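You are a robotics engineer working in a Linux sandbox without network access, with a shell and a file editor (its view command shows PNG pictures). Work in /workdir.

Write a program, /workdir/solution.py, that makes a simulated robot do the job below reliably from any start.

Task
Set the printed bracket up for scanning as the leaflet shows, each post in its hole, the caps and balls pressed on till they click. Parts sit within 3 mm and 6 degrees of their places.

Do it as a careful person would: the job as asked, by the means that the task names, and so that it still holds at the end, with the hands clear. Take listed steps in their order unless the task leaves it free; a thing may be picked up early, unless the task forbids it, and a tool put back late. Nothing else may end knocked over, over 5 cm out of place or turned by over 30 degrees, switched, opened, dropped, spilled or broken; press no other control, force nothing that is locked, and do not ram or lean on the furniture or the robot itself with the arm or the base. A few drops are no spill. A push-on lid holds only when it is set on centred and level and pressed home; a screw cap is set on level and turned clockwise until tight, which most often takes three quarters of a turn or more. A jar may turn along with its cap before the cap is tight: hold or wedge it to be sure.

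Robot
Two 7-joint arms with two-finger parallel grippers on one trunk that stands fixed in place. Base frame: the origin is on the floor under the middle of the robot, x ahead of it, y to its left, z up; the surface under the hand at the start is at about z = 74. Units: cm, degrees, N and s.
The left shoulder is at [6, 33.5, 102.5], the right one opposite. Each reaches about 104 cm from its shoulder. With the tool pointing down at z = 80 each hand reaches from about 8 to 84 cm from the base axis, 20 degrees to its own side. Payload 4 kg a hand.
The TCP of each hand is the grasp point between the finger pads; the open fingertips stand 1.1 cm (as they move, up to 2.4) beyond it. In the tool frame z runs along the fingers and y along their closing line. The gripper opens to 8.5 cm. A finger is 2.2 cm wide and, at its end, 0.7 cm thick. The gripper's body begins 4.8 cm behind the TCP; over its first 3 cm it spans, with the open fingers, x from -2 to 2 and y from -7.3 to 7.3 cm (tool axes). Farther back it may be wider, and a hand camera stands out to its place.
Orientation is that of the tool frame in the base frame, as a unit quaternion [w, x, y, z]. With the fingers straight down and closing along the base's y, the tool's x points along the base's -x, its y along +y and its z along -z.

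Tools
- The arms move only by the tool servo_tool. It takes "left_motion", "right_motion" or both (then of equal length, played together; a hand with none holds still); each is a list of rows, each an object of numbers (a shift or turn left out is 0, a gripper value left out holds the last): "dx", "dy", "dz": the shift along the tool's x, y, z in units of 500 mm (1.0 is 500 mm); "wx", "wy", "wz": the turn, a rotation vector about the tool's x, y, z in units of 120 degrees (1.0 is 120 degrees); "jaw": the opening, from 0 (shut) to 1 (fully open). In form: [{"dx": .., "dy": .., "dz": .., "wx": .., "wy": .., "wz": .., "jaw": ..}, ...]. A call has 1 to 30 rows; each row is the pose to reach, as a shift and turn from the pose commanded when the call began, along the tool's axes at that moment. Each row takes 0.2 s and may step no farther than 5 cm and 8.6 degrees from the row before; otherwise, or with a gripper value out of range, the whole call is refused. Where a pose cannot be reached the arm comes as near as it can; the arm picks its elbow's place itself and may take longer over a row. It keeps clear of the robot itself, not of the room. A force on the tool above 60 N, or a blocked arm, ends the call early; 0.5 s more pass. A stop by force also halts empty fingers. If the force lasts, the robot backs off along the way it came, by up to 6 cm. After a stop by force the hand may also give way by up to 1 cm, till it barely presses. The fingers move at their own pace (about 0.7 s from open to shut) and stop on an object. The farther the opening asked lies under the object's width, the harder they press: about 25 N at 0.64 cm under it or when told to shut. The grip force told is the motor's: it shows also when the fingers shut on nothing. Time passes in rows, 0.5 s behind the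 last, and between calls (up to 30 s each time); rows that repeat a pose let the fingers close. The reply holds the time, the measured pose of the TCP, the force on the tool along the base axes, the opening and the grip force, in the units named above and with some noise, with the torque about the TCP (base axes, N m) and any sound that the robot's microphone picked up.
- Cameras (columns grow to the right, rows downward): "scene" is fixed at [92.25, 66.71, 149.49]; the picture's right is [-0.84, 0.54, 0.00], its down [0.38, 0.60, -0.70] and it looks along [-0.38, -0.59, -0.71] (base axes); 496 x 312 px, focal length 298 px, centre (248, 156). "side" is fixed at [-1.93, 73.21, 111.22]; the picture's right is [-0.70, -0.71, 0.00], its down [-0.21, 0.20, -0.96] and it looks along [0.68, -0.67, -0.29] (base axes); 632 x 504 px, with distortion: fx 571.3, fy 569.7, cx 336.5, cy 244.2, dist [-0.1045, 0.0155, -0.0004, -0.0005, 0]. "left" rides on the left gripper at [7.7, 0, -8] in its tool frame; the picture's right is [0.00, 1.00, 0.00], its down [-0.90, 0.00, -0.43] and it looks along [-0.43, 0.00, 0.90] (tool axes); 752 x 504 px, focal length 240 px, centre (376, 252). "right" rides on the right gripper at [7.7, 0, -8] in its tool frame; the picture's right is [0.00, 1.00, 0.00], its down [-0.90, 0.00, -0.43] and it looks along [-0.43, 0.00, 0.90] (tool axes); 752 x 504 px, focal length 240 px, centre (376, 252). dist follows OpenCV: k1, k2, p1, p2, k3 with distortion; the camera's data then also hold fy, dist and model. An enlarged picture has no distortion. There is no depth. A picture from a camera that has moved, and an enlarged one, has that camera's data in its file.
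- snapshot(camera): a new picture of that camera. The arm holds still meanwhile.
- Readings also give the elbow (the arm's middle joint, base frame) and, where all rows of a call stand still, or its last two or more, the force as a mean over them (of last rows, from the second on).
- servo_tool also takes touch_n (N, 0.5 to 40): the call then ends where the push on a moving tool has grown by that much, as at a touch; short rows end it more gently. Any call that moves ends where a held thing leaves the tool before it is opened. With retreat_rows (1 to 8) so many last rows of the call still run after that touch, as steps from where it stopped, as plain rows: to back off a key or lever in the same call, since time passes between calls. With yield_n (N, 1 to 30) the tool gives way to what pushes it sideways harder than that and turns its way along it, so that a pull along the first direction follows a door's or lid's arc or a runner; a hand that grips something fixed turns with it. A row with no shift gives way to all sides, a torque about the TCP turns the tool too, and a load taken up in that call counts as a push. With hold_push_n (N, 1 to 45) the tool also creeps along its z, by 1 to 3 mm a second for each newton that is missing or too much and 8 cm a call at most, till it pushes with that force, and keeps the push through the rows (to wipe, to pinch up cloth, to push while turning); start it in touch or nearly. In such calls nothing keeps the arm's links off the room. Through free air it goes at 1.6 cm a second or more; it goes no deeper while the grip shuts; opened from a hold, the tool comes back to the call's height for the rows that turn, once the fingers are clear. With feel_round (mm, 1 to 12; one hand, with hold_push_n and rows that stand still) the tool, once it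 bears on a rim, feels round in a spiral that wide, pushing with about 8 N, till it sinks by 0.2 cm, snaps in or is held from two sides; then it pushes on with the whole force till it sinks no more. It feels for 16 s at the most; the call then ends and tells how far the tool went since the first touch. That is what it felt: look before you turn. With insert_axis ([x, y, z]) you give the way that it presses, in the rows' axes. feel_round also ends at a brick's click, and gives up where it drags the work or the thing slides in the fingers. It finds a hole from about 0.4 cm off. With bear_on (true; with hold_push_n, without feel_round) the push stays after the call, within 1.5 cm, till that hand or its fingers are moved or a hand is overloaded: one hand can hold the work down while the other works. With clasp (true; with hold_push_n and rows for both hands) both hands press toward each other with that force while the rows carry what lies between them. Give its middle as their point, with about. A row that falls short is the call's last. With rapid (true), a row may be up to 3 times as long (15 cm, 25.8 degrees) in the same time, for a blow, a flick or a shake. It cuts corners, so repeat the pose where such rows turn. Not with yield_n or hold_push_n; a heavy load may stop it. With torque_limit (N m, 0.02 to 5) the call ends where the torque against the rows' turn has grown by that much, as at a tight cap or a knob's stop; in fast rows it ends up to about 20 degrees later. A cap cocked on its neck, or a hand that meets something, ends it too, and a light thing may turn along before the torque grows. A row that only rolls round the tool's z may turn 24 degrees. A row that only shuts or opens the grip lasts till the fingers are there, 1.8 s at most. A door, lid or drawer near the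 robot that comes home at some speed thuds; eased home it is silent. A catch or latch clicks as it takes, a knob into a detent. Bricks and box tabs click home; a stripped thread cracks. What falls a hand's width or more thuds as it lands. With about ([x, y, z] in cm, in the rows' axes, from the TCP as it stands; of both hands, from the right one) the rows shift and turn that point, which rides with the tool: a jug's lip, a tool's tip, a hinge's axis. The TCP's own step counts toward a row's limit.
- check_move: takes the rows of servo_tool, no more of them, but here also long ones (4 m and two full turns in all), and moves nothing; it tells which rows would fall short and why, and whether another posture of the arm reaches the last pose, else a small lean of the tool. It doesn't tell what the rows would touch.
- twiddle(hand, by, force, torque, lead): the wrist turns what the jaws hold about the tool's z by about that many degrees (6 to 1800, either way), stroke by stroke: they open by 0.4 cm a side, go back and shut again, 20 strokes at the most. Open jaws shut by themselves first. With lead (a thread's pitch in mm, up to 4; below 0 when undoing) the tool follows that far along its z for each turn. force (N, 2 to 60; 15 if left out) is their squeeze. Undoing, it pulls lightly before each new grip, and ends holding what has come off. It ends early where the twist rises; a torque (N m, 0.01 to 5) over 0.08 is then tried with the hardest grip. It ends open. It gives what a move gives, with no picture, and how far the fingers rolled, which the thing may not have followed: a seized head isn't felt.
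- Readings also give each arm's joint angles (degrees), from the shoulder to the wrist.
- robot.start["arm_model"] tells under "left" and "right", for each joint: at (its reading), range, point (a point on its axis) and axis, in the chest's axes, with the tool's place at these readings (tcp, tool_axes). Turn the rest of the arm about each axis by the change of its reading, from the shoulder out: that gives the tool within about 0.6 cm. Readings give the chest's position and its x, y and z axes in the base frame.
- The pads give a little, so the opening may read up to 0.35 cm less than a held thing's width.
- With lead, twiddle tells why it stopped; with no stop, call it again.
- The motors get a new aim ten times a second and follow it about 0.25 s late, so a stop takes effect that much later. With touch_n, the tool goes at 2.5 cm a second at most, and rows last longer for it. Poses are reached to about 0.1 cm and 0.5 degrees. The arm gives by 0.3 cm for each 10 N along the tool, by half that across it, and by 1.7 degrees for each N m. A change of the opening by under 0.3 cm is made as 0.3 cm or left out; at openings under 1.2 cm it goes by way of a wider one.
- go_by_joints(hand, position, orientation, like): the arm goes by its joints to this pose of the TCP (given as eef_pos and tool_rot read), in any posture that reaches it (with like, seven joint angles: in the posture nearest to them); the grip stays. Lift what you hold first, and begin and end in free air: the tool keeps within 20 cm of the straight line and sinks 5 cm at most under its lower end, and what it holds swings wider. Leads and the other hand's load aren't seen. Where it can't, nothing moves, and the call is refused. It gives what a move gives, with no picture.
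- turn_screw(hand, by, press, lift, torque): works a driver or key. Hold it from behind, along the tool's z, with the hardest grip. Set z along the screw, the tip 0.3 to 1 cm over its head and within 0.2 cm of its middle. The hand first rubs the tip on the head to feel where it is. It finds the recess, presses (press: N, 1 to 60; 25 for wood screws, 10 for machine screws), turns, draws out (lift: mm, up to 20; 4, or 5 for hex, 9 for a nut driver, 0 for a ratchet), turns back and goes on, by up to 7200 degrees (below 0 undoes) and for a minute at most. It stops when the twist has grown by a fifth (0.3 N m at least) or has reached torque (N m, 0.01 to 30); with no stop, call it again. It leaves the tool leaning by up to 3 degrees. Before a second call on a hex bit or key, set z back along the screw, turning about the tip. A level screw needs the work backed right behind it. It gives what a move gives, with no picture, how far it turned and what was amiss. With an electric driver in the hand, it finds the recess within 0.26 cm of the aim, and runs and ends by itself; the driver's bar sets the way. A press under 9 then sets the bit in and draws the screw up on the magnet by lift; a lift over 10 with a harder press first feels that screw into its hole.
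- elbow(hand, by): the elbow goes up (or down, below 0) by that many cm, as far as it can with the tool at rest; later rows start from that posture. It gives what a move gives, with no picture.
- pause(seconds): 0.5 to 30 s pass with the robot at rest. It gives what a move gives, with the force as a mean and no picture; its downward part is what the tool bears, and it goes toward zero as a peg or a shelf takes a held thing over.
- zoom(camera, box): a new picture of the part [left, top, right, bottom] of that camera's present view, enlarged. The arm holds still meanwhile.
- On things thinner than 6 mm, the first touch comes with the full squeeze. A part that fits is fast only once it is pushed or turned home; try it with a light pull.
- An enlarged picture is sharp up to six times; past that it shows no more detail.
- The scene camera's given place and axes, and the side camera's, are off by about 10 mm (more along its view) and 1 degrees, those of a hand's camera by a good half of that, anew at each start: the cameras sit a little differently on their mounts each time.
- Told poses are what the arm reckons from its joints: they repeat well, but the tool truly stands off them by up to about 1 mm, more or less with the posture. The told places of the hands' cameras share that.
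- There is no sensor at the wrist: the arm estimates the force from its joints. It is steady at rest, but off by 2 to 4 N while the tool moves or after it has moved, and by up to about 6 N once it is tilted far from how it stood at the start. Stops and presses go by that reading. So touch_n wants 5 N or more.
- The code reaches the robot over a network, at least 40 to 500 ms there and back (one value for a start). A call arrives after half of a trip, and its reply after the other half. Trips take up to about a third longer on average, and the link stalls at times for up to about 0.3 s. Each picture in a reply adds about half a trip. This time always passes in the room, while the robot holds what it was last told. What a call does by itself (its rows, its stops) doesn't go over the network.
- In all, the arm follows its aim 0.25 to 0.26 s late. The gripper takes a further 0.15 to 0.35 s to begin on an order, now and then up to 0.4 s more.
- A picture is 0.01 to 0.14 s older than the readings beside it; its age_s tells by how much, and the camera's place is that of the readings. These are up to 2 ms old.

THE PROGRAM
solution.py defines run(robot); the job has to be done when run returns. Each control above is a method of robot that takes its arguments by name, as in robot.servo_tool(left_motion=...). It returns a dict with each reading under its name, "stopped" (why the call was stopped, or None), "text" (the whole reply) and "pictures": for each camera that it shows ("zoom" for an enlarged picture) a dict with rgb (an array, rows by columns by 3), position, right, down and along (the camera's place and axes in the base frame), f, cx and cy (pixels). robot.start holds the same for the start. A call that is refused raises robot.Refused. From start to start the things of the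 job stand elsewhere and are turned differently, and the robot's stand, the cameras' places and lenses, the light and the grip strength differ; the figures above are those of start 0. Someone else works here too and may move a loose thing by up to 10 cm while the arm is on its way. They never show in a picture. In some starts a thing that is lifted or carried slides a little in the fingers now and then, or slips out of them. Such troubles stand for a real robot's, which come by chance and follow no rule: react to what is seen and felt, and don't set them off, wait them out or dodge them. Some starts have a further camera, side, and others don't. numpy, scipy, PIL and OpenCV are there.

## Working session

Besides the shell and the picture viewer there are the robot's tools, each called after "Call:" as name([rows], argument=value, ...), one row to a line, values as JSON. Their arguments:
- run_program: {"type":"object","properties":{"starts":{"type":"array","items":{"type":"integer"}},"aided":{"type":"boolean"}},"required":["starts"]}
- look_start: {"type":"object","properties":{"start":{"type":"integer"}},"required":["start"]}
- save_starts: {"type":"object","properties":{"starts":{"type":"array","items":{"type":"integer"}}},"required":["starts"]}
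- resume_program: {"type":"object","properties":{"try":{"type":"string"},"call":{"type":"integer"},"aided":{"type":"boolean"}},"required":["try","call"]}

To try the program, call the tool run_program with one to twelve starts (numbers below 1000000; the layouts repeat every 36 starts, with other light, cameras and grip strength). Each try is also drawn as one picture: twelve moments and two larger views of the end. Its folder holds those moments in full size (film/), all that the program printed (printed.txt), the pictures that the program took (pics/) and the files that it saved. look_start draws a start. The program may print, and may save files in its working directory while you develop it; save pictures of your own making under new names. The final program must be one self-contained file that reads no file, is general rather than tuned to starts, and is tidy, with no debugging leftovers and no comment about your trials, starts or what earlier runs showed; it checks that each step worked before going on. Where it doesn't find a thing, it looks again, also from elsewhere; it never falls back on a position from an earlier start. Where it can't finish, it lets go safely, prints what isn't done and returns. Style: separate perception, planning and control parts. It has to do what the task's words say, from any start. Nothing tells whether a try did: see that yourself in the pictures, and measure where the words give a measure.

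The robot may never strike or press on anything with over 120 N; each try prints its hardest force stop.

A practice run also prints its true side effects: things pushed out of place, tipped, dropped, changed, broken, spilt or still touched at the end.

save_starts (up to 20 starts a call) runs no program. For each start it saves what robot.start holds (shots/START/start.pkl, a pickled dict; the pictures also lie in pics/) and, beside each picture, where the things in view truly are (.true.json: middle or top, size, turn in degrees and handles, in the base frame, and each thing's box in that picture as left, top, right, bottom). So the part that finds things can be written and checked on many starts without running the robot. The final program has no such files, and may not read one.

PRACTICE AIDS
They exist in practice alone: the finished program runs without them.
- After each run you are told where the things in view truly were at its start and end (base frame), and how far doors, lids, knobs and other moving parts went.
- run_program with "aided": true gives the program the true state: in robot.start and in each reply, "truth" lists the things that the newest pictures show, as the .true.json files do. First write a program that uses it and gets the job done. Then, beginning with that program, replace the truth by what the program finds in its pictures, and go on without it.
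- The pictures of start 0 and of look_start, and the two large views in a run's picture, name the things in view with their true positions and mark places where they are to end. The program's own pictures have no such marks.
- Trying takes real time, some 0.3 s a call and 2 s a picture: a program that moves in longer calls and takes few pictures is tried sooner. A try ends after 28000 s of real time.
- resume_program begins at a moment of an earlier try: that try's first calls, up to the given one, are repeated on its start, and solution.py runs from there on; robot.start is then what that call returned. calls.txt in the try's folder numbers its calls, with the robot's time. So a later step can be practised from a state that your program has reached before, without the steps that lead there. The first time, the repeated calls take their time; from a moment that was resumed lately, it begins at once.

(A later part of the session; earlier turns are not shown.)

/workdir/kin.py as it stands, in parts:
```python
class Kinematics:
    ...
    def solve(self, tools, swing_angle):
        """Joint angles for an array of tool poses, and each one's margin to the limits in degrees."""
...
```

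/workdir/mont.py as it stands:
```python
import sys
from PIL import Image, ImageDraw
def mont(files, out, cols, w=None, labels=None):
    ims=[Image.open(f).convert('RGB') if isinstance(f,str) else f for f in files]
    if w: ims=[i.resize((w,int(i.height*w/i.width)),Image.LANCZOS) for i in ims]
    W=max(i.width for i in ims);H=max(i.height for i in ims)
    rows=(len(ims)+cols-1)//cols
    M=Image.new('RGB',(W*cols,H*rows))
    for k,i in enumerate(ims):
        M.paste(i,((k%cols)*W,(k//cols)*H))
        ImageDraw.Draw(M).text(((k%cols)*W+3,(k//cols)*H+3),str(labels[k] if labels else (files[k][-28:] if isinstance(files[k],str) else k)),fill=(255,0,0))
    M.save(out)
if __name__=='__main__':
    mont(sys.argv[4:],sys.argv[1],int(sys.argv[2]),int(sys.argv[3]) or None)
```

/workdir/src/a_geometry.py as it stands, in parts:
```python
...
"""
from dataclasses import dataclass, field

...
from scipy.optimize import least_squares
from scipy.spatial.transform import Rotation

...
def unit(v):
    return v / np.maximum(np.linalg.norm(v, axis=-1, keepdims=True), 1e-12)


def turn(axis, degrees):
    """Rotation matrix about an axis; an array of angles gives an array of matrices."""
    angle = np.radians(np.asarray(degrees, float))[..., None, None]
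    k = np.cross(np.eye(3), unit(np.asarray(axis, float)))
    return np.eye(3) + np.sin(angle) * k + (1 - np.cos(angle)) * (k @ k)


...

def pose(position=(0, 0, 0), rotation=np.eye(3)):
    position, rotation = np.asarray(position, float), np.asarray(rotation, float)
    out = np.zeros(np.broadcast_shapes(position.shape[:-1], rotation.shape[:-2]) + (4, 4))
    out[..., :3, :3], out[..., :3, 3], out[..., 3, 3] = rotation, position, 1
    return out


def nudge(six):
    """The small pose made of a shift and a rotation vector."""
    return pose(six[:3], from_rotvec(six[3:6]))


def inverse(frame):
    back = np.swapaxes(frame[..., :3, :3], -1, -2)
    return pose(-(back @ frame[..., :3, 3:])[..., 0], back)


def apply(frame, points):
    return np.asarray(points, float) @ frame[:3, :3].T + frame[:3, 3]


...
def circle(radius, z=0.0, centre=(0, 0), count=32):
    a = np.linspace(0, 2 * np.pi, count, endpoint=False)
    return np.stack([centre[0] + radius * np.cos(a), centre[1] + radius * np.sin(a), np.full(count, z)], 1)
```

```bash
cd /workdir; sed -i 's/^from scipy.spatial.transform import Rotation/from scipy.spatial import ConvexHull\nfrom scipy.spatial.transform import Rotation/; s/^from dataclasses import dataclass, field/from dataclasses import dataclass, field, replace\nfrom functools import cached_property, lru_cache/' src/a_geometry.py
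cat > src/b_things.py <<'E'


# =============================================================================
# The things of the job
# =============================================================================

TABLE_Z = 74.0
WORK_AREA = (22.0, 100.0, -68.0, 72.0)
BLOCK_HEIGHT = 1.8
PEG_LENGTH = 1.2
PITCH = 4.2


@dataclass(eq=False)
class Piece:
    """A convex piece of one material."""
    material: str
    corners: np.ndarray

    @cached_property
    def planes(self):
        return np.unique(ConvexHull(self.corners).equations.round(5), axis=0)


@dataclass(eq=False)
class Mark:
    """An outline on a level face; its material lies inside it, or outside if it is a hole."""
    material: str
    outline: np.ndarray
    hole: bool = False


@dataclass(eq=False)
class Kind:
    """A kind of thing. Its z axis is up as it stands in the fixture."""
    name: str
    material: str
    pieces: list
    marks: list = field(default_factory=list)
    heart: tuple = (0, 0, 0)   # a point amid its main material
    width: float = 0.0         # between the fingers
    grip_span: tuple = (0, 0)  # the heights between which the fingers can hold it
    entry: float = 0.0         # how far it goes down from first meeting its seat
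    is_round: bool = True
    clicks: bool = False

    @cached_property
    def corners(self):
        return np.concatenate([piece.corners for piece in self.pieces])

    @cached_property
    def radius(self):
        return np.linalg.norm(self.corners - self.heart, axis=1).max()

    @cached_property
    def skin(self):
        """Points spread over the surface, for telling how near the hand comes."""
        step = np.clip(self.radius / 14, 0.3, 1.2)
        points = []
        for piece in self.pieces:
            low, high = piece.corners.min(0), piece.corners.max(0)
            ticks = [np.linspace(a, b, int((b - a) / step) + 2) for a, b in zip(low, high)]
            grid = np.stack(np.meshgrid(*ticks), -1).reshape(-1, 3)
            depth = (grid @ piece.planes[:, :3].T + piece.planes[:, 3]).max(1)
            points += [grid[(depth < 0.02) & (depth > -0.6 * step)], piece.corners[::3]]
        return np.concatenate(points)


@dataclass(eq=False)
class Thing:
    kind: Kind
    frame: np.ndarray

    @property
    def centre(self):
        return apply(self.frame, self.kind.heart)


def lathe(material, *profile, centre=(0, 0)):
    return Piece(material, np.concatenate([circle(r, z, centre) for r, z in profile]))


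def box(material, low, high):
    return Piece(material, np.array(np.meshgrid(*zip(low, high)), float).reshape(3, -1).T)


def rectangle(x0, x1, y0, y1, z):
    return np.array([(x0, y0, z), (x1, y0, z), (x1, y1, z), (x0, y1, z)], float)


def peg(material):
    return lathe(material, (0.38, 0), (0.5, 0.12), (0.5, PEG_LENGTH))


def stem(name, material, length):
    top = length - 0.8
    return Kind(name, material,
                [peg('steel'), lathe(material, (1.0, 1.2), (1.0, 1.5)), lathe(material, (0.65, 1.5), (0.65, top)),
                 lathe('steel', (0.35, top), (0.35, length - 0.12), (0.23, length))],
                heart=(0, 0, max(2.9, top - 3)), width=1.3, grip_span=(max(1.5, top - 3), top), entry=PEG_LENGTH)


HOLES = np.array([(column * PITCH, row * PITCH, 0) for row in (-1.5, -0.5, 0.5, 1.5) for column in range(-2, 3)])
FEET = [(-PITCH, 0), (PITCH, 0), (0, 2 * PITCH)]
BOSS = (0, 0.7)

PLATE = Kind('hole plate', 'grey', [box('grey', (-11.2, -9.2, -2), (11.2, 9.2, 0))],
             [Mark('white', circle(0.87, 0, hole)) for hole in HOLES] + [Mark('amber', rectangle(-10, 10, -8.9, -8.1, 0))],
             is_round=False)
REST_POST = Kind('rest post', 'blue',
                 [peg('steel'), lathe('blue', (1.1, 1.2), (1.1, 2.92), (1.02, 3.0)),
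                  lathe('steel', (0.4, 3.0), (0.4, 4.0), (0.2, 4.2))],
                 heart=(0, 0, 2.1), width=2.2, grip_span=(1.2, 3.0), entry=PEG_LENGTH)
CLAMP_POST = Kind('clamp post', 'amber',
                  [peg('amber'), lathe('amber', (0.9, 1.2), (0.9, 3.76), (0.86, 3.8)),
                   lathe('amber', (0.4, 3.8), (0.4, 5.75), (0.25, 5.9))],
                  heart=(0, 0, 2.5), width=1.8, grip_span=(1.2, 3.8), entry=PEG_LENGTH)
BRACKET = Kind('bracket', 'amber',
               [Piece('amber', np.concatenate([circle(1.15, z, end) for z in (0, 0.8) for end in (BOSS, foot)]))
                for foot in FEET] + [lathe('amber', (1.9, 0), (1.9, 3.25), (1.75, 3.4), centre=BOSS)],
               [Mark('any', circle(0.45, 0.8, foot), hole=True) for foot in FEET],
               heart=(*BOSS, 2.1), width=3.8, grip_span=(1.2, 3.4), entry=1.2, is_round=False)
STRAP = Kind('strap', 'red', [box('red', (-5.6, -1, 0), (5.6, 1, 1))],
             [Mark('any', circle(0.54, 1, (x, 0)), hole=True) for x in (-PITCH, PITCH)],
             heart=(0, 0, 0.5), width=2.0, grip_span=(0, 1), entry=2.1, is_round=False)
CAP = Kind('cap', 'dark', [lathe('dark', (1.1, 0), (1.1, 1.35), (0.88, 1.6))],
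           heart=(0, 0, 0.8), width=2.2, grip_span=(0, 1.35), entry=1.1, clicks=True)
DRUM = Kind('target drum', 'dark', [peg('steel'), lathe('dark', (1.5, 1.2), (1.5, 3.7), (1.4, 3.8))],
            [Mark('white', circle(0.9, 3.8)), Mark('white', circle(0.35, 3.8), hole=True)],
            heart=(0, 0, 2.5), width=3.0, grip_span=(1.2, 3.7), entry=PEG_LENGTH)
SHORT_STEM = stem('short stem', 'green', 5.1)
LONG_STEM = stem('long stem', 'dark', 9.3)
BALL = Kind('ball', 'white',
            [lathe('steel', (0.9, 0), (0.9, 1.1)),
             lathe('white', *[(1.404 * np.sin(a), 2.2 - 1.404 * np.cos(a)) for a in np.linspace(0.7, 3.1, 16)])],
            heart=(0, 0, 2.2), width=2.8, grip_span=(1.2, 3.2), entry=0.8, clicks=True)
E
cat > src/c_view.py <<'E'


# =============================================================================
# Perception
# =============================================================================

def ramp(value, zero, one):
    return np.clip((value - zero) / (one - zero), 0, 1)


def sample(image, pixels):
    """Bilinear look-up at an array of (column, row) places."""
    grid = np.ascontiguousarray(pixels, np.float32).reshape(len(pixels), -1, 2)
    values = cv2.remap(image, grid, None, cv2.INTER_LINEAR, borderMode=cv2.BORDER_REPLICATE)
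    return values.reshape(pixels.shape[:-1] + image.shape[2:])


def told_frame(picture):
    axes = np.stack([picture['right'], picture['down'], picture['along']], 1)
    return pose(picture['position'], Rotation.from_matrix(axes).as_matrix())


class View:
    """A hand camera's picture with the camera's pose and the hand that shows in it."""

    def __init__(self, picture, correction, table_colour, hand=()):
        self.rgb = np.asarray(picture['rgb'], np.float32)
        self.told = told_frame(picture)
        self.frame = self.told @ correction
        self.focal = picture['f']
        self.middle = np.array([picture['cx'], picture['cy']]) - 0.5
        self.size = np.array(self.rgb.shape[1::-1])
        self.table_colour = table_colour
        self.hand = list(hand)
        self._maps = {}

    @property
    def eye(self):
        return self.frame[:3, 3]

    def project(self, points):
        local = (points - self.eye) @ self.frame[:3, :3]
        return local[..., :2] / np.maximum(local[..., 2:], 0.3) * self.focal + self.middle

    def contains(self, pixels, border=3):
        return np.all((pixels > border) & (pixels < self.size - 1 - border), axis=-1)

    def scale(self, point):
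        """Pixels to a cm at that point."""
        return self.focal / max((point - self.eye) @ self.frame[:3, 2], 1.0)

    @cached_property
    def smooth(self):
        return cv2.GaussianBlur(self.rgb, (0, 0), 0.8)

    @cached_property
    def tints(self):
        """Lightness, redness and blueness as logarithms, each against the bare table nearby."""
        log = np.log((self.smooth + 6) / (self.table_colour + 6)).astype(np.float32)
        light, red, blue = log[..., 1], log[..., 0] - log[..., 1], log[..., 2] - log[..., 1]
        bare = ((np.abs(red) < 0.05) & (np.abs(blue) < 0.07) & (light > -0.8)).astype(np.float32)
        total, weight = (cv2.GaussianBlur(cv2.resize(a, (47, 32), interpolation=cv2.INTER_AREA), (0, 0), 3)
                         for a in (light * bare, bare))
        return light - cv2.resize(total / (weight + 0.05), tuple(map(int, self.size))), red, blue

    def likeness(self, material):
        """How much each pixel looks like the material, from 0 to 1."""
        if material not in self._maps:
            light, red, blue = self.tints
            cool = blue - red
            plain = ramp(cool, 0.6, 0.45) * ramp(np.abs(red), 0.35, 0.22) * ramp(blue, -0.3, -0.15)
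            rules = {
                'blue': lambda: ramp(cool, 0.45, 0.75) * ramp(blue, 0.1, 0.3),
                'green': lambda: ramp(red, -0.22, -0.45) * ramp(blue, 0.15, 0.0),
                'red': lambda: ramp(red, 0.3, 0.55) * ramp(blue, -0.5, -0.25),
                'amber': lambda: ramp(blue, -0.17, -0.4) * ramp(red, -0.12, -0.02),
                'dark': lambda: ramp(light - cool, -0.6, -0.95) * plain,
                'white': lambda: ramp(cool + 0.3 * light, 0.08, 0.2) * ramp(light, -0.25, 0.0) * plain,
                'steel': lambda: ramp(cool, 0.05, 0.14) * ramp(light, -0.85, -0.55) * plain,
                'grey': lambda: ramp(cool, 0.1, 0.22) * plain,
                'table': lambda: ramp(np.abs(cool), 0.16, 0.09) * ramp(np.abs(red), 0.12, 0.07) * ramp(light, -1.1, -0.8),
                'any': lambda: np.zeros_like(light),
            }
            self._maps[material] = rules[material]().astype(np.float32)
        return self._maps[material]

    def cover(self, things, grow=0):
        """The mask of what these things take up in the picture."""
        mask = np.zeros(self.size[::-1], np.uint8)
        for thing in things:
            for piece in thing.kind.pieces:
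                pixels = np.clip(self.project(apply(thing.frame, piece.corners)), -9999, 9999)
                cv2.fillConvexPoly(mask, cv2.convexHull(np.round(pixels).astype(np.int32)), 1)
        return cv2.dilate(mask, np.ones((2 * grow + 1,) * 2, np.uint8)).astype(np.float32)


@dataclass
class Edges:
    """Points on a thing's outlines as one view shows them; the normals point away from their material."""
    points: np.ndarray
    normals: np.ndarray
    materials: np.ndarray

    def __getitem__(self, keep):
        return Edges(self.points[keep], self.normals[keep], self.materials[keep])


def first_hit(piece, frame, eye, targets):
    """Where the rays from the eye enter the piece, as a share of the way to their targets."""
    local = inverse(frame)
    origin = apply(local, eye)
    slope = (apply(local, targets) - origin) @ piece.planes[:, :3].T
    slope[np.abs(slope) < 1e-9] = 1e-9
    cross = -(piece.planes[:, :3] @ origin + piece.planes[:, 3]) / slope
    enter = np.where(slope < 0, cross, 0).max(1)
    leave = np.where(slope > 0, cross, np.inf).min(1)
    return np.where(enter < leave, enter, np.inf)


def trace(loop, pixels, spacing):
    """Evenly spaced points along a closed outline, and the outward normals in the picture."""
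    run = np.roll(pixels, -1, 0) - pixels
    length = np.maximum(np.linalg.norm(run, axis=1), 1e-6)
    ends = np.cumsum(length)
    count = int(np.clip(ends[-1] / spacing, 8, 160))
    along = (np.arange(count) + 0.5) * ends[-1] / count
    i = np.searchsorted(ends, along)
    share = (1 - (ends[i] - along) / length[i])[:, None]
    sense = np.sign(np.sum(pixels[:, 0] * run[:, 1] - pixels[:, 1] * run[:, 0]))
    return loop[i] * (1 - share) + np.roll(loop, -1, 0)[i] * share, sense * unit(run[i])[:, ::-1] * [1, -1]


def visible_edges(thing, view, blockers=(), spacing=4.0):
    """The outlines of a thing that neither it nor the blockers hide, in its own frame."""
    kind, frame = thing.kind, thing.frame
    parts = []
    for index, piece in enumerate(kind.pieces):
        pixels = view.project(apply(frame, piece.corners))
        hull = cv2.convexHull(pixels.astype(np.float32), returnPoints=False)[:, 0]
        parts.append((*trace(piece.corners[hull], pixels[hull], spacing), piece.material, index))
    for mark in kind.marks:
        if apply(inverse(frame), view.eye)[2] > mark.outline[0, 2] + 1.5:
            points, normals = trace(mark.outline, view.project(apply(frame, mark.outline)), spacing)
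            parts.append((points, -normals if mark.hole else normals, mark.material, -1))
    counts = [len(part[0]) for part in parts]
    edges = Edges(np.concatenate([part[0] for part in parts]), np.concatenate([part[1] for part in parts]),
                  np.repeat([part[2] for part in parts], counts))
    owner = np.repeat([part[3] for part in parts], counts)
    world = apply(frame, edges.points)
    beside = world + 0.04 * edges.normals @ view.frame[:3, :2].T
    in_front = 1 - 0.15 / np.linalg.norm(world - view.eye, axis=1)
    keep = view.contains(view.project(world)) & ((world - view.eye) @ view.frame[:3, 2] > 2)
    for index, piece in enumerate(kind.pieces):
        if len(parts) > 1:
            hit = first_hit(piece, frame, view.eye, beside)
            same = (edges.materials == piece.material) & (owner >= 0)
            keep &= (owner == index) | ~((hit < in_front) | (same & np.isfinite(hit)))
    for other in blockers:
        sight = unit(other.centre - view.eye)
        near = keep & (np.linalg.norm(np.cross(unit(world - view.eye), sight), axis=1)
                       * np.linalg.norm(other.centre - view.eye) < other.kind.radius + 0.2)
        for piece in other.kind.pieces if near.any() else ():
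            keep[near] &= first_hit(piece, other.frame, view.eye, beside[near]) > in_front[near]
    return edges[keep]


def contrast(view, edges, pixels, offset):
    """How much more each edge's material shows inside it than outside; pixels may have leading axes."""
    out = np.zeros(pixels.shape[:-1], np.float32)
    for material in np.unique(edges.materials):
        of = edges.materials == material
        likeness, step = view.likeness(material), offset * edges.normals[of]
        out[..., of] = sample(likeness, pixels[..., of, :] - step) - sample(likeness, pixels[..., of, :] + step)
    return out


def match_edges(view, edges, frame, reach):
    """For each edge point, the place across it where the picture changes as it should, and a weight."""
    pixels = view.project(apply(frame, edges.points))
    steps = np.arange(-reach - 2, reach + 2.01, 0.5)
    line = pixels[None] + steps[:, None, None] * edges.normals
    colour = sample(view.smooth, line)
    change = np.zeros(line.shape[:2])
    change[1:-1] = np.linalg.norm(colour[2:] - colour[:-2], axis=2)
    fitting = np.maximum(contrast(view, edges, line, 2.5), np.where(np.isin(edges.materials, ('any', 'steel')), 0.4, 0.05))
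    merit = np.sqrt(change) * fitting * np.exp(-0.5 * (steps[:, None] / (1.2 * reach)) ** 2)
    best, each = merit[4:-4].argmax(0) + 4, np.arange(len(pixels))
    window = best + np.arange(-2, 3)[:, None]
    best = window[change[window, each].argmax(0), each]
    left, peak, right = (change[best + k, each] for k in (-2, 0, 2))
    bend = 2 * peak - left - right
    shift = steps[best] + np.clip(0.5 * (right - left) / np.maximum(bend, 1e-3), -1, 1)
    weight = ramp(peak, 3, 12) * ramp(fitting[best, each], 0, 0.5) * (bend > 0)
    return np.sum(pixels * edges.normals, axis=1) + shift, weight


def fit(thing, views, axes, spread, blockers=(), reaches=(7, 4, 2.5, 2)):
    """Move a thing so that its outlines meet the pictures' edges.

    spread: how far it may be off along and about the given axes. Returns the thing and
    the share of its outlines that the pictures bear out.
    """
    anchor = pose(thing.centre, axes)
    local = inverse(anchor) @ thing.frame
    free = np.flatnonzero(spread)
    basis = np.diag(np.asarray(spread, float))[:, free]
    state, support = np.zeros(len(free)), 0.0

    def place(values):
        return anchor @ nudge(basis @ values) @ local

    for reach in reaches:
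        now = Thing(thing.kind, place(state))
        found = []
        for view in views:
            edges = visible_edges(now, view, [*blockers, *view.hand])
            if len(edges.points):
                found.append((view, edges, *match_edges(view, edges, now.frame, reach)))
        if not found:
            return now, 0.0
        weight = np.concatenate([item[3] for item in found])

        def misses(values):
            frame = place(values)
            return np.concatenate([np.sum(v.project(apply(frame, e.points)) * e.normals, axis=1) - goal
                                   for v, e, goal, _ in found])

        miss = misses(state)
        slopes = np.stack([(misses(state + 0.01 * step) - miss) / 0.01 for step in np.eye(len(free))], 1)
        change = np.zeros(len(free))
        for tolerance in np.array([1, 0.5, 0.3, 0.2, 0.2]) * reach:
            trust = 0.5 * weight / (1 + ((miss + slopes @ change) / tolerance) ** 2) ** 2
            change = -np.linalg.solve(slopes.T @ (trust[:, None] * slopes) + np.eye(len(free)),
                                      slopes.T @ (trust * miss) + state)
        state = state + change
        counted = np.where(np.isin(np.concatenate([item[1].materials for item in found]), ('any', 'steel')), 0.3, 1.0)
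        support = np.sum(counted * (weight > 0.3) * (np.abs(miss + slopes @ change) < 1.3)) / (counted.sum() + 5)
    return Thing(thing.kind, place(state)), support
E
cat > dbg.py <<'E'
from PIL import Image
from mont import mont
def overlay(view,things,blockers=(),crop=True,k=1):
    im=cv2.resize((255*(view.rgb/255)**.8).astype('u1'),None,fx=k,fy=k,interpolation=cv2.INTER_CUBIC);allp=[]
    for t in things:
        e=visible_edges(t,view,[b for b in [*blockers,*view.hand] if b is not t],spacing=5)
        if not len(e.points): continue
        px=view.project(apply(t.frame,e.points));g,w=match_edges(view,e,t.frame,2)
        ok=(w>.3)&(np.abs(g-(px*e.normals).sum(1))<1.3);allp.append(px)
        for p,o in zip(px,ok): cv2.circle(im,tuple(np.round(((p+.5)*k-.5)*16).astype(int)),14,(0,255,0) if o else (255,0,255),-1,cv2.LINE_AA,4)
    if crop and allp:
        p=np.concatenate(allp)*k;a=np.maximum(p.min(0)-25,0).astype(int);b=(p.max(0)+25).astype(int);im=im[a[1]:b[1],a[0]:b[0]]
    return Image.fromarray(np.ascontiguousarray(im))
E
cat > m4.py <<'E'
for f in ('src/a_geometry.py','src/b_things.py','src/c_view.py','dbg.py'): exec(open(f).read())
import pickle,time
np.set_printoptions(precision=3,suppress=True,linewidth=200)
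log=pickle.load(open('runs/007_start0/log.pkl','rb'))
st=pickle.load(open('shots/0/start.pkl','rb'))
TC={h:np.median(st['pictures'][h]['rgb'][100:290,200:550].reshape(-1,3),0) for h in ('left','right')}
DC={'left':nudge([-0.30,-0.27,-0.12,0.27,0.3,0.1]),'right':nudge([-0.152,-0.33,-0.23,-0.25,-0.06,0.38])}
def V(i): return View(log[i][3],DC[log[i][1]],TC[log[i][1]])
ballR=turn(Z,-151)@turn(X,76)
jobs=[(REST_POST,(0,1),pose([43.1,19.5,74])),(CLAMP_POST,(2,3),pose([39.9,6.3,74])),(CAP,(4,5),pose([59.1,45.1,74])),(DRUM,(9,10),pose([47.4,-45.3,74])),(SHORT_STEM,(13,14),pose([65.9,-31.2,74])),
 (BRACKET,(6,7,8),pose([86.6,34.3,74],turn(Z,-109.5))@pose([0,-3.85,0])),(STRAP,(17,15),pose([69.8,-22.2,74],turn(Z,125))),(LONG_STEM,(15,16),pose([56.3,-24.4,74.6])),(BALL,(11,12),pose([48.2,-26,75.3],turn(Z,29)@turn(Y,76))@pose([0,0,-1.8]))]
if __name__=='__main__':
  ims=[]
  for k,ii,T in jobs:
    for i in ii:
        v=V(i);t0=time.time();t,s=fit(Thing(k,T),[v],np.eye(3),[.3,.3,.3,0,0,0 if k.is_round and k is not BALL else 3],reaches=(16,12,7,4,2.5,2))
        print(k.name,i,t.frame[:3,3]-T[:3,3],round(s,2),round(time.time()-t0,2));ims.append(overlay(v,[t]))
  ims=[i.resize((int(i.width*min(1,380/max(i.size))),int(i.height*min(1,380/max(i.size))))) for i in ims]
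  mont(ims,'v/a.png',5)
E
python3 m4.py
```

```text
rest post 0 [-0.054  0.083  0.017] 0.97 0.07
rest post 1 [-0.027  0.039 -0.042] 0.93 0.03
clamp post 2 [-0.063  0.029 -0.21 ] 0.91 0.03
clamp post 3 [-0.068 -0.027  0.   ] 0.88 0.02
cap 4 [-0.055  0.019  0.169] 0.81 0.02
cap 5 [ 0.025  0.021 -0.079] 0.66 0.02
target drum 9 [0.021 0.01  0.01 ] 0.99 0.03
target drum 10 [-0.156  0.031  0.025] 0.89 0.04
short stem 13 [-0.044  0.062  0.007] 0.96 0.03
short stem 14 [-0.081  0.09  -0.025] 0.83 0.03
bracket 6 [-0.309  0.274 -0.035] 0.8 0.04
bracket 7 [-0.293  0.082 -0.037] 0.69 0.03
bracket 8 [-0.296  0.271 -0.013] 0.78 0.04
strap 17 [-0.028  0.092 -0.064] 0.93 0.03
strap 15 [ 0.147 -0.014 -0.235] 0.74 0.03
long stem 15 [-0.051 -0.037 -0.158] 0.83 0.03
long stem 16 [ 0.002  0.082 -0.072] 0.33 0.02
ball 11 [ 0.042  0.041 -0.022] 0.69 0.03
ball 12 [-0.055  0.024  0.008] 0.47 0.03
```

View /workdir/v/a.png

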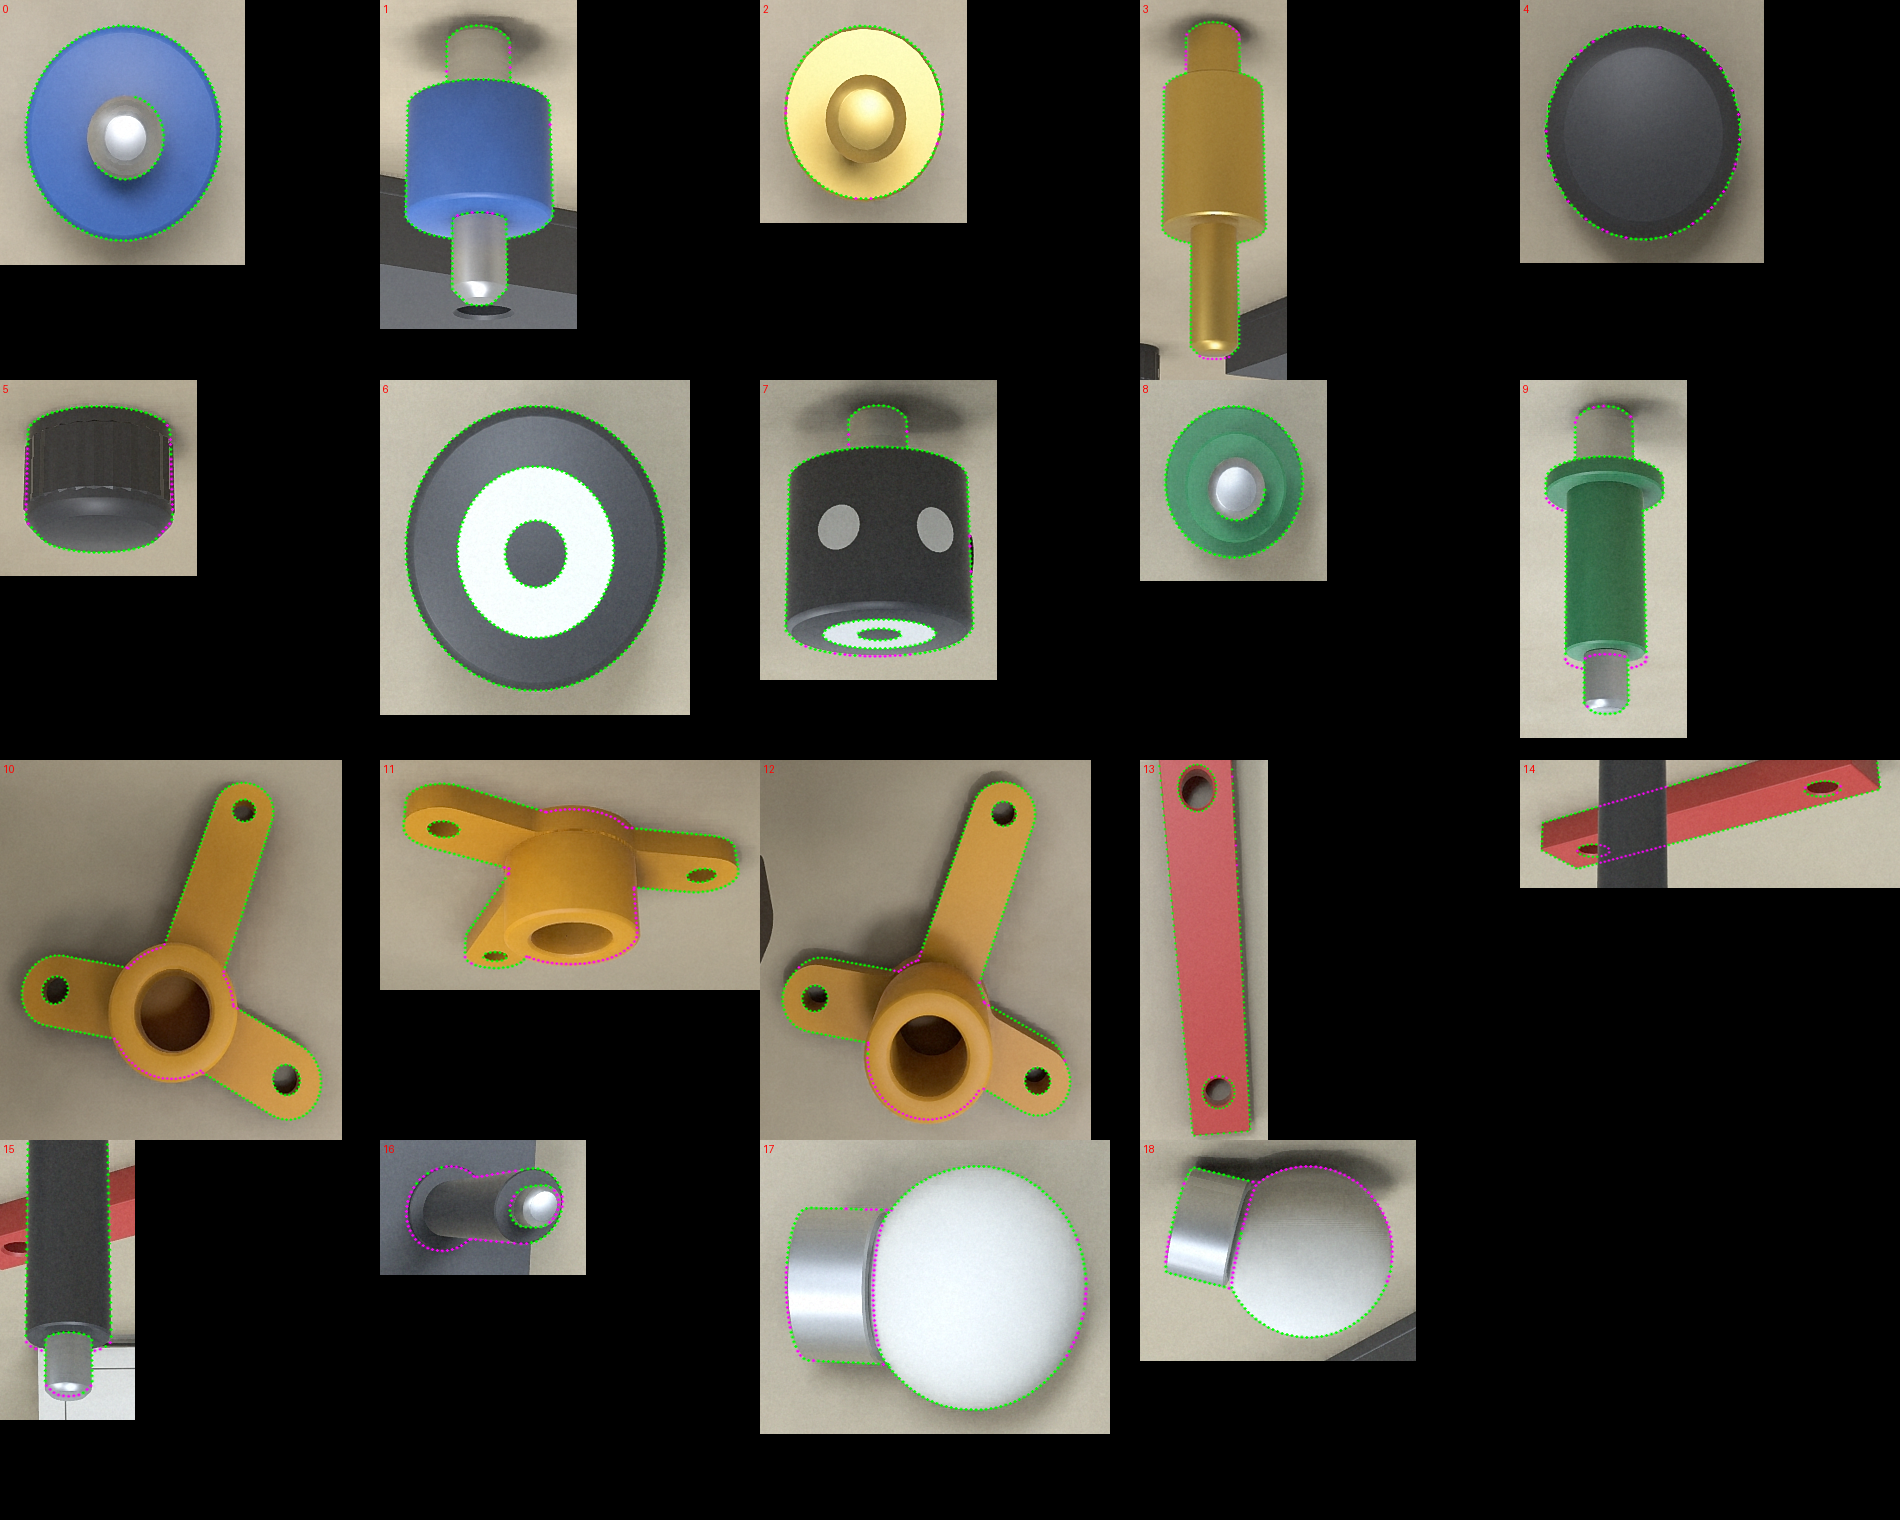

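```bash
cd /workdir; ls; ls src runs; cat src/a_geometry.py
```

```text
arm0.py
base.py
c1.py
c2.py
col.py
dbg.py
e1.py
e2.py
e3.py
kin.py
m1.py
m2.py
m3.py
m4.py
mk.sh
mont.py
pics
runs
shots
solution.py
src
start0
t1.py
t2.py
t3.py
truth.py
v
runs:
003_start0
004_start0
005_start0
006_start0
007_start0

src:
a_geometry.py
b_things.py
c_view.py
"""Set a printed bracket up on a hole plate for scanning, as its leaflet shows.

The file has five parts: geometry, the things of the job, perception, planning
and control; the job itself stands at the end. Lengths are in cm, angles in
degrees, forces in N. A pose is a 4 x 4 matrix in the robot's base frame.
"""
from dataclasses import dataclass, field, replace
from functools import cached_property, lru_cache

import cv2
import numpy as np
from scipy.optimize import least_squares
from scipy.spatial import ConvexHull
from scipy.spatial.transform import Rotation

# =============================================================================
# Geometry
# =============================================================================

X, Y, Z = np.eye(3)
DOWN = np.diag([-1.0, 1.0, -1.0])


def unit(v):
    return v / np.maximum(np.linalg.norm(v, axis=-1, keepdims=True), 1e-12)


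def turn(axis, degrees):
    """Rotation matrix about an axis; an array of angles gives an array of matrices."""
    angle = np.radians(np.asarray(degrees, float))[..., None, None]
    k = np.cross(np.eye(3), unit(np.asarray(axis, float)))
    return np.eye(3) + np.sin(angle) * k + (1 - np.cos(angle)) * (k @ k)


def from_rotvec(degrees):
    return Rotation.from_rotvec(degrees, degrees=True).as_matrix()


def to_rotvec(matrix):
    return Rotation.from_matrix(matrix).as_rotvec(degrees=True)


def pose(position=(0, 0, 0), rotation=np.eye(3)):
    position, rotation = np.asarray(position, float), np.asarray(rotation, float)
    out = np.zeros(np.broadcast_shapes(position.shape[:-1], rotation.shape[:-2]) + (4, 4))
    out[..., :3, :3], out[..., :3, 3], out[..., 3, 3] = rotation, position, 1
    return out


def nudge(six):
    """The small pose made of a shift and a rotation vector."""
    return pose(six[:3], from_rotvec(six[3:6]))


def inverse(frame):
    back = np.swapaxes(frame[..., :3, :3], -1, -2)
    return pose(-(back @ frame[..., :3, 3:])[..., 0], back)


def apply(frame, points):
    return np.asarray(points, float) @ frame[:3, :3].T + frame[:3, 3]


def shifted(frame, shift):
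    out = np.array(frame)
    out[..., :3, 3] += shift
    return out


def angle_between(a, b):
    return np.degrees(np.arccos(np.clip(np.sum(unit(a) * unit(b), axis=-1), -1, 1)))


def heading(v):
    return np.degrees(np.arctan2(v[..., 1], v[..., 0]))


def wrap(degrees):
    return (degrees + 180) % 360 - 180


def swing(a, b):
    """The least rotation that takes direction a to direction b."""
    axis = np.cross(a, b)
    return turn(axis if np.linalg.norm(axis) > 1e-9 else np.cross(a, [0.3, 0.5, 0.8]), angle_between(a, b))


def tool_axes(yaw, pitch=0.0, roll=0.0):
    """Fingers down; at yaw 0 the camera is on the robot's side, and pitch lowers the camera."""
    return turn(Z, yaw) @ DOWN @ turn(Y, -np.asarray(pitch)) @ turn(X, roll)


def circle(radius, z=0.0, centre=(0, 0), count=32):
    a = np.linspace(0, 2 * np.pi, count, endpoint=False)
    return np.stack([centre[0] + radius * np.cos(a), centre[1] + radius * np.sin(a), np.full(count, z)], 1)
```

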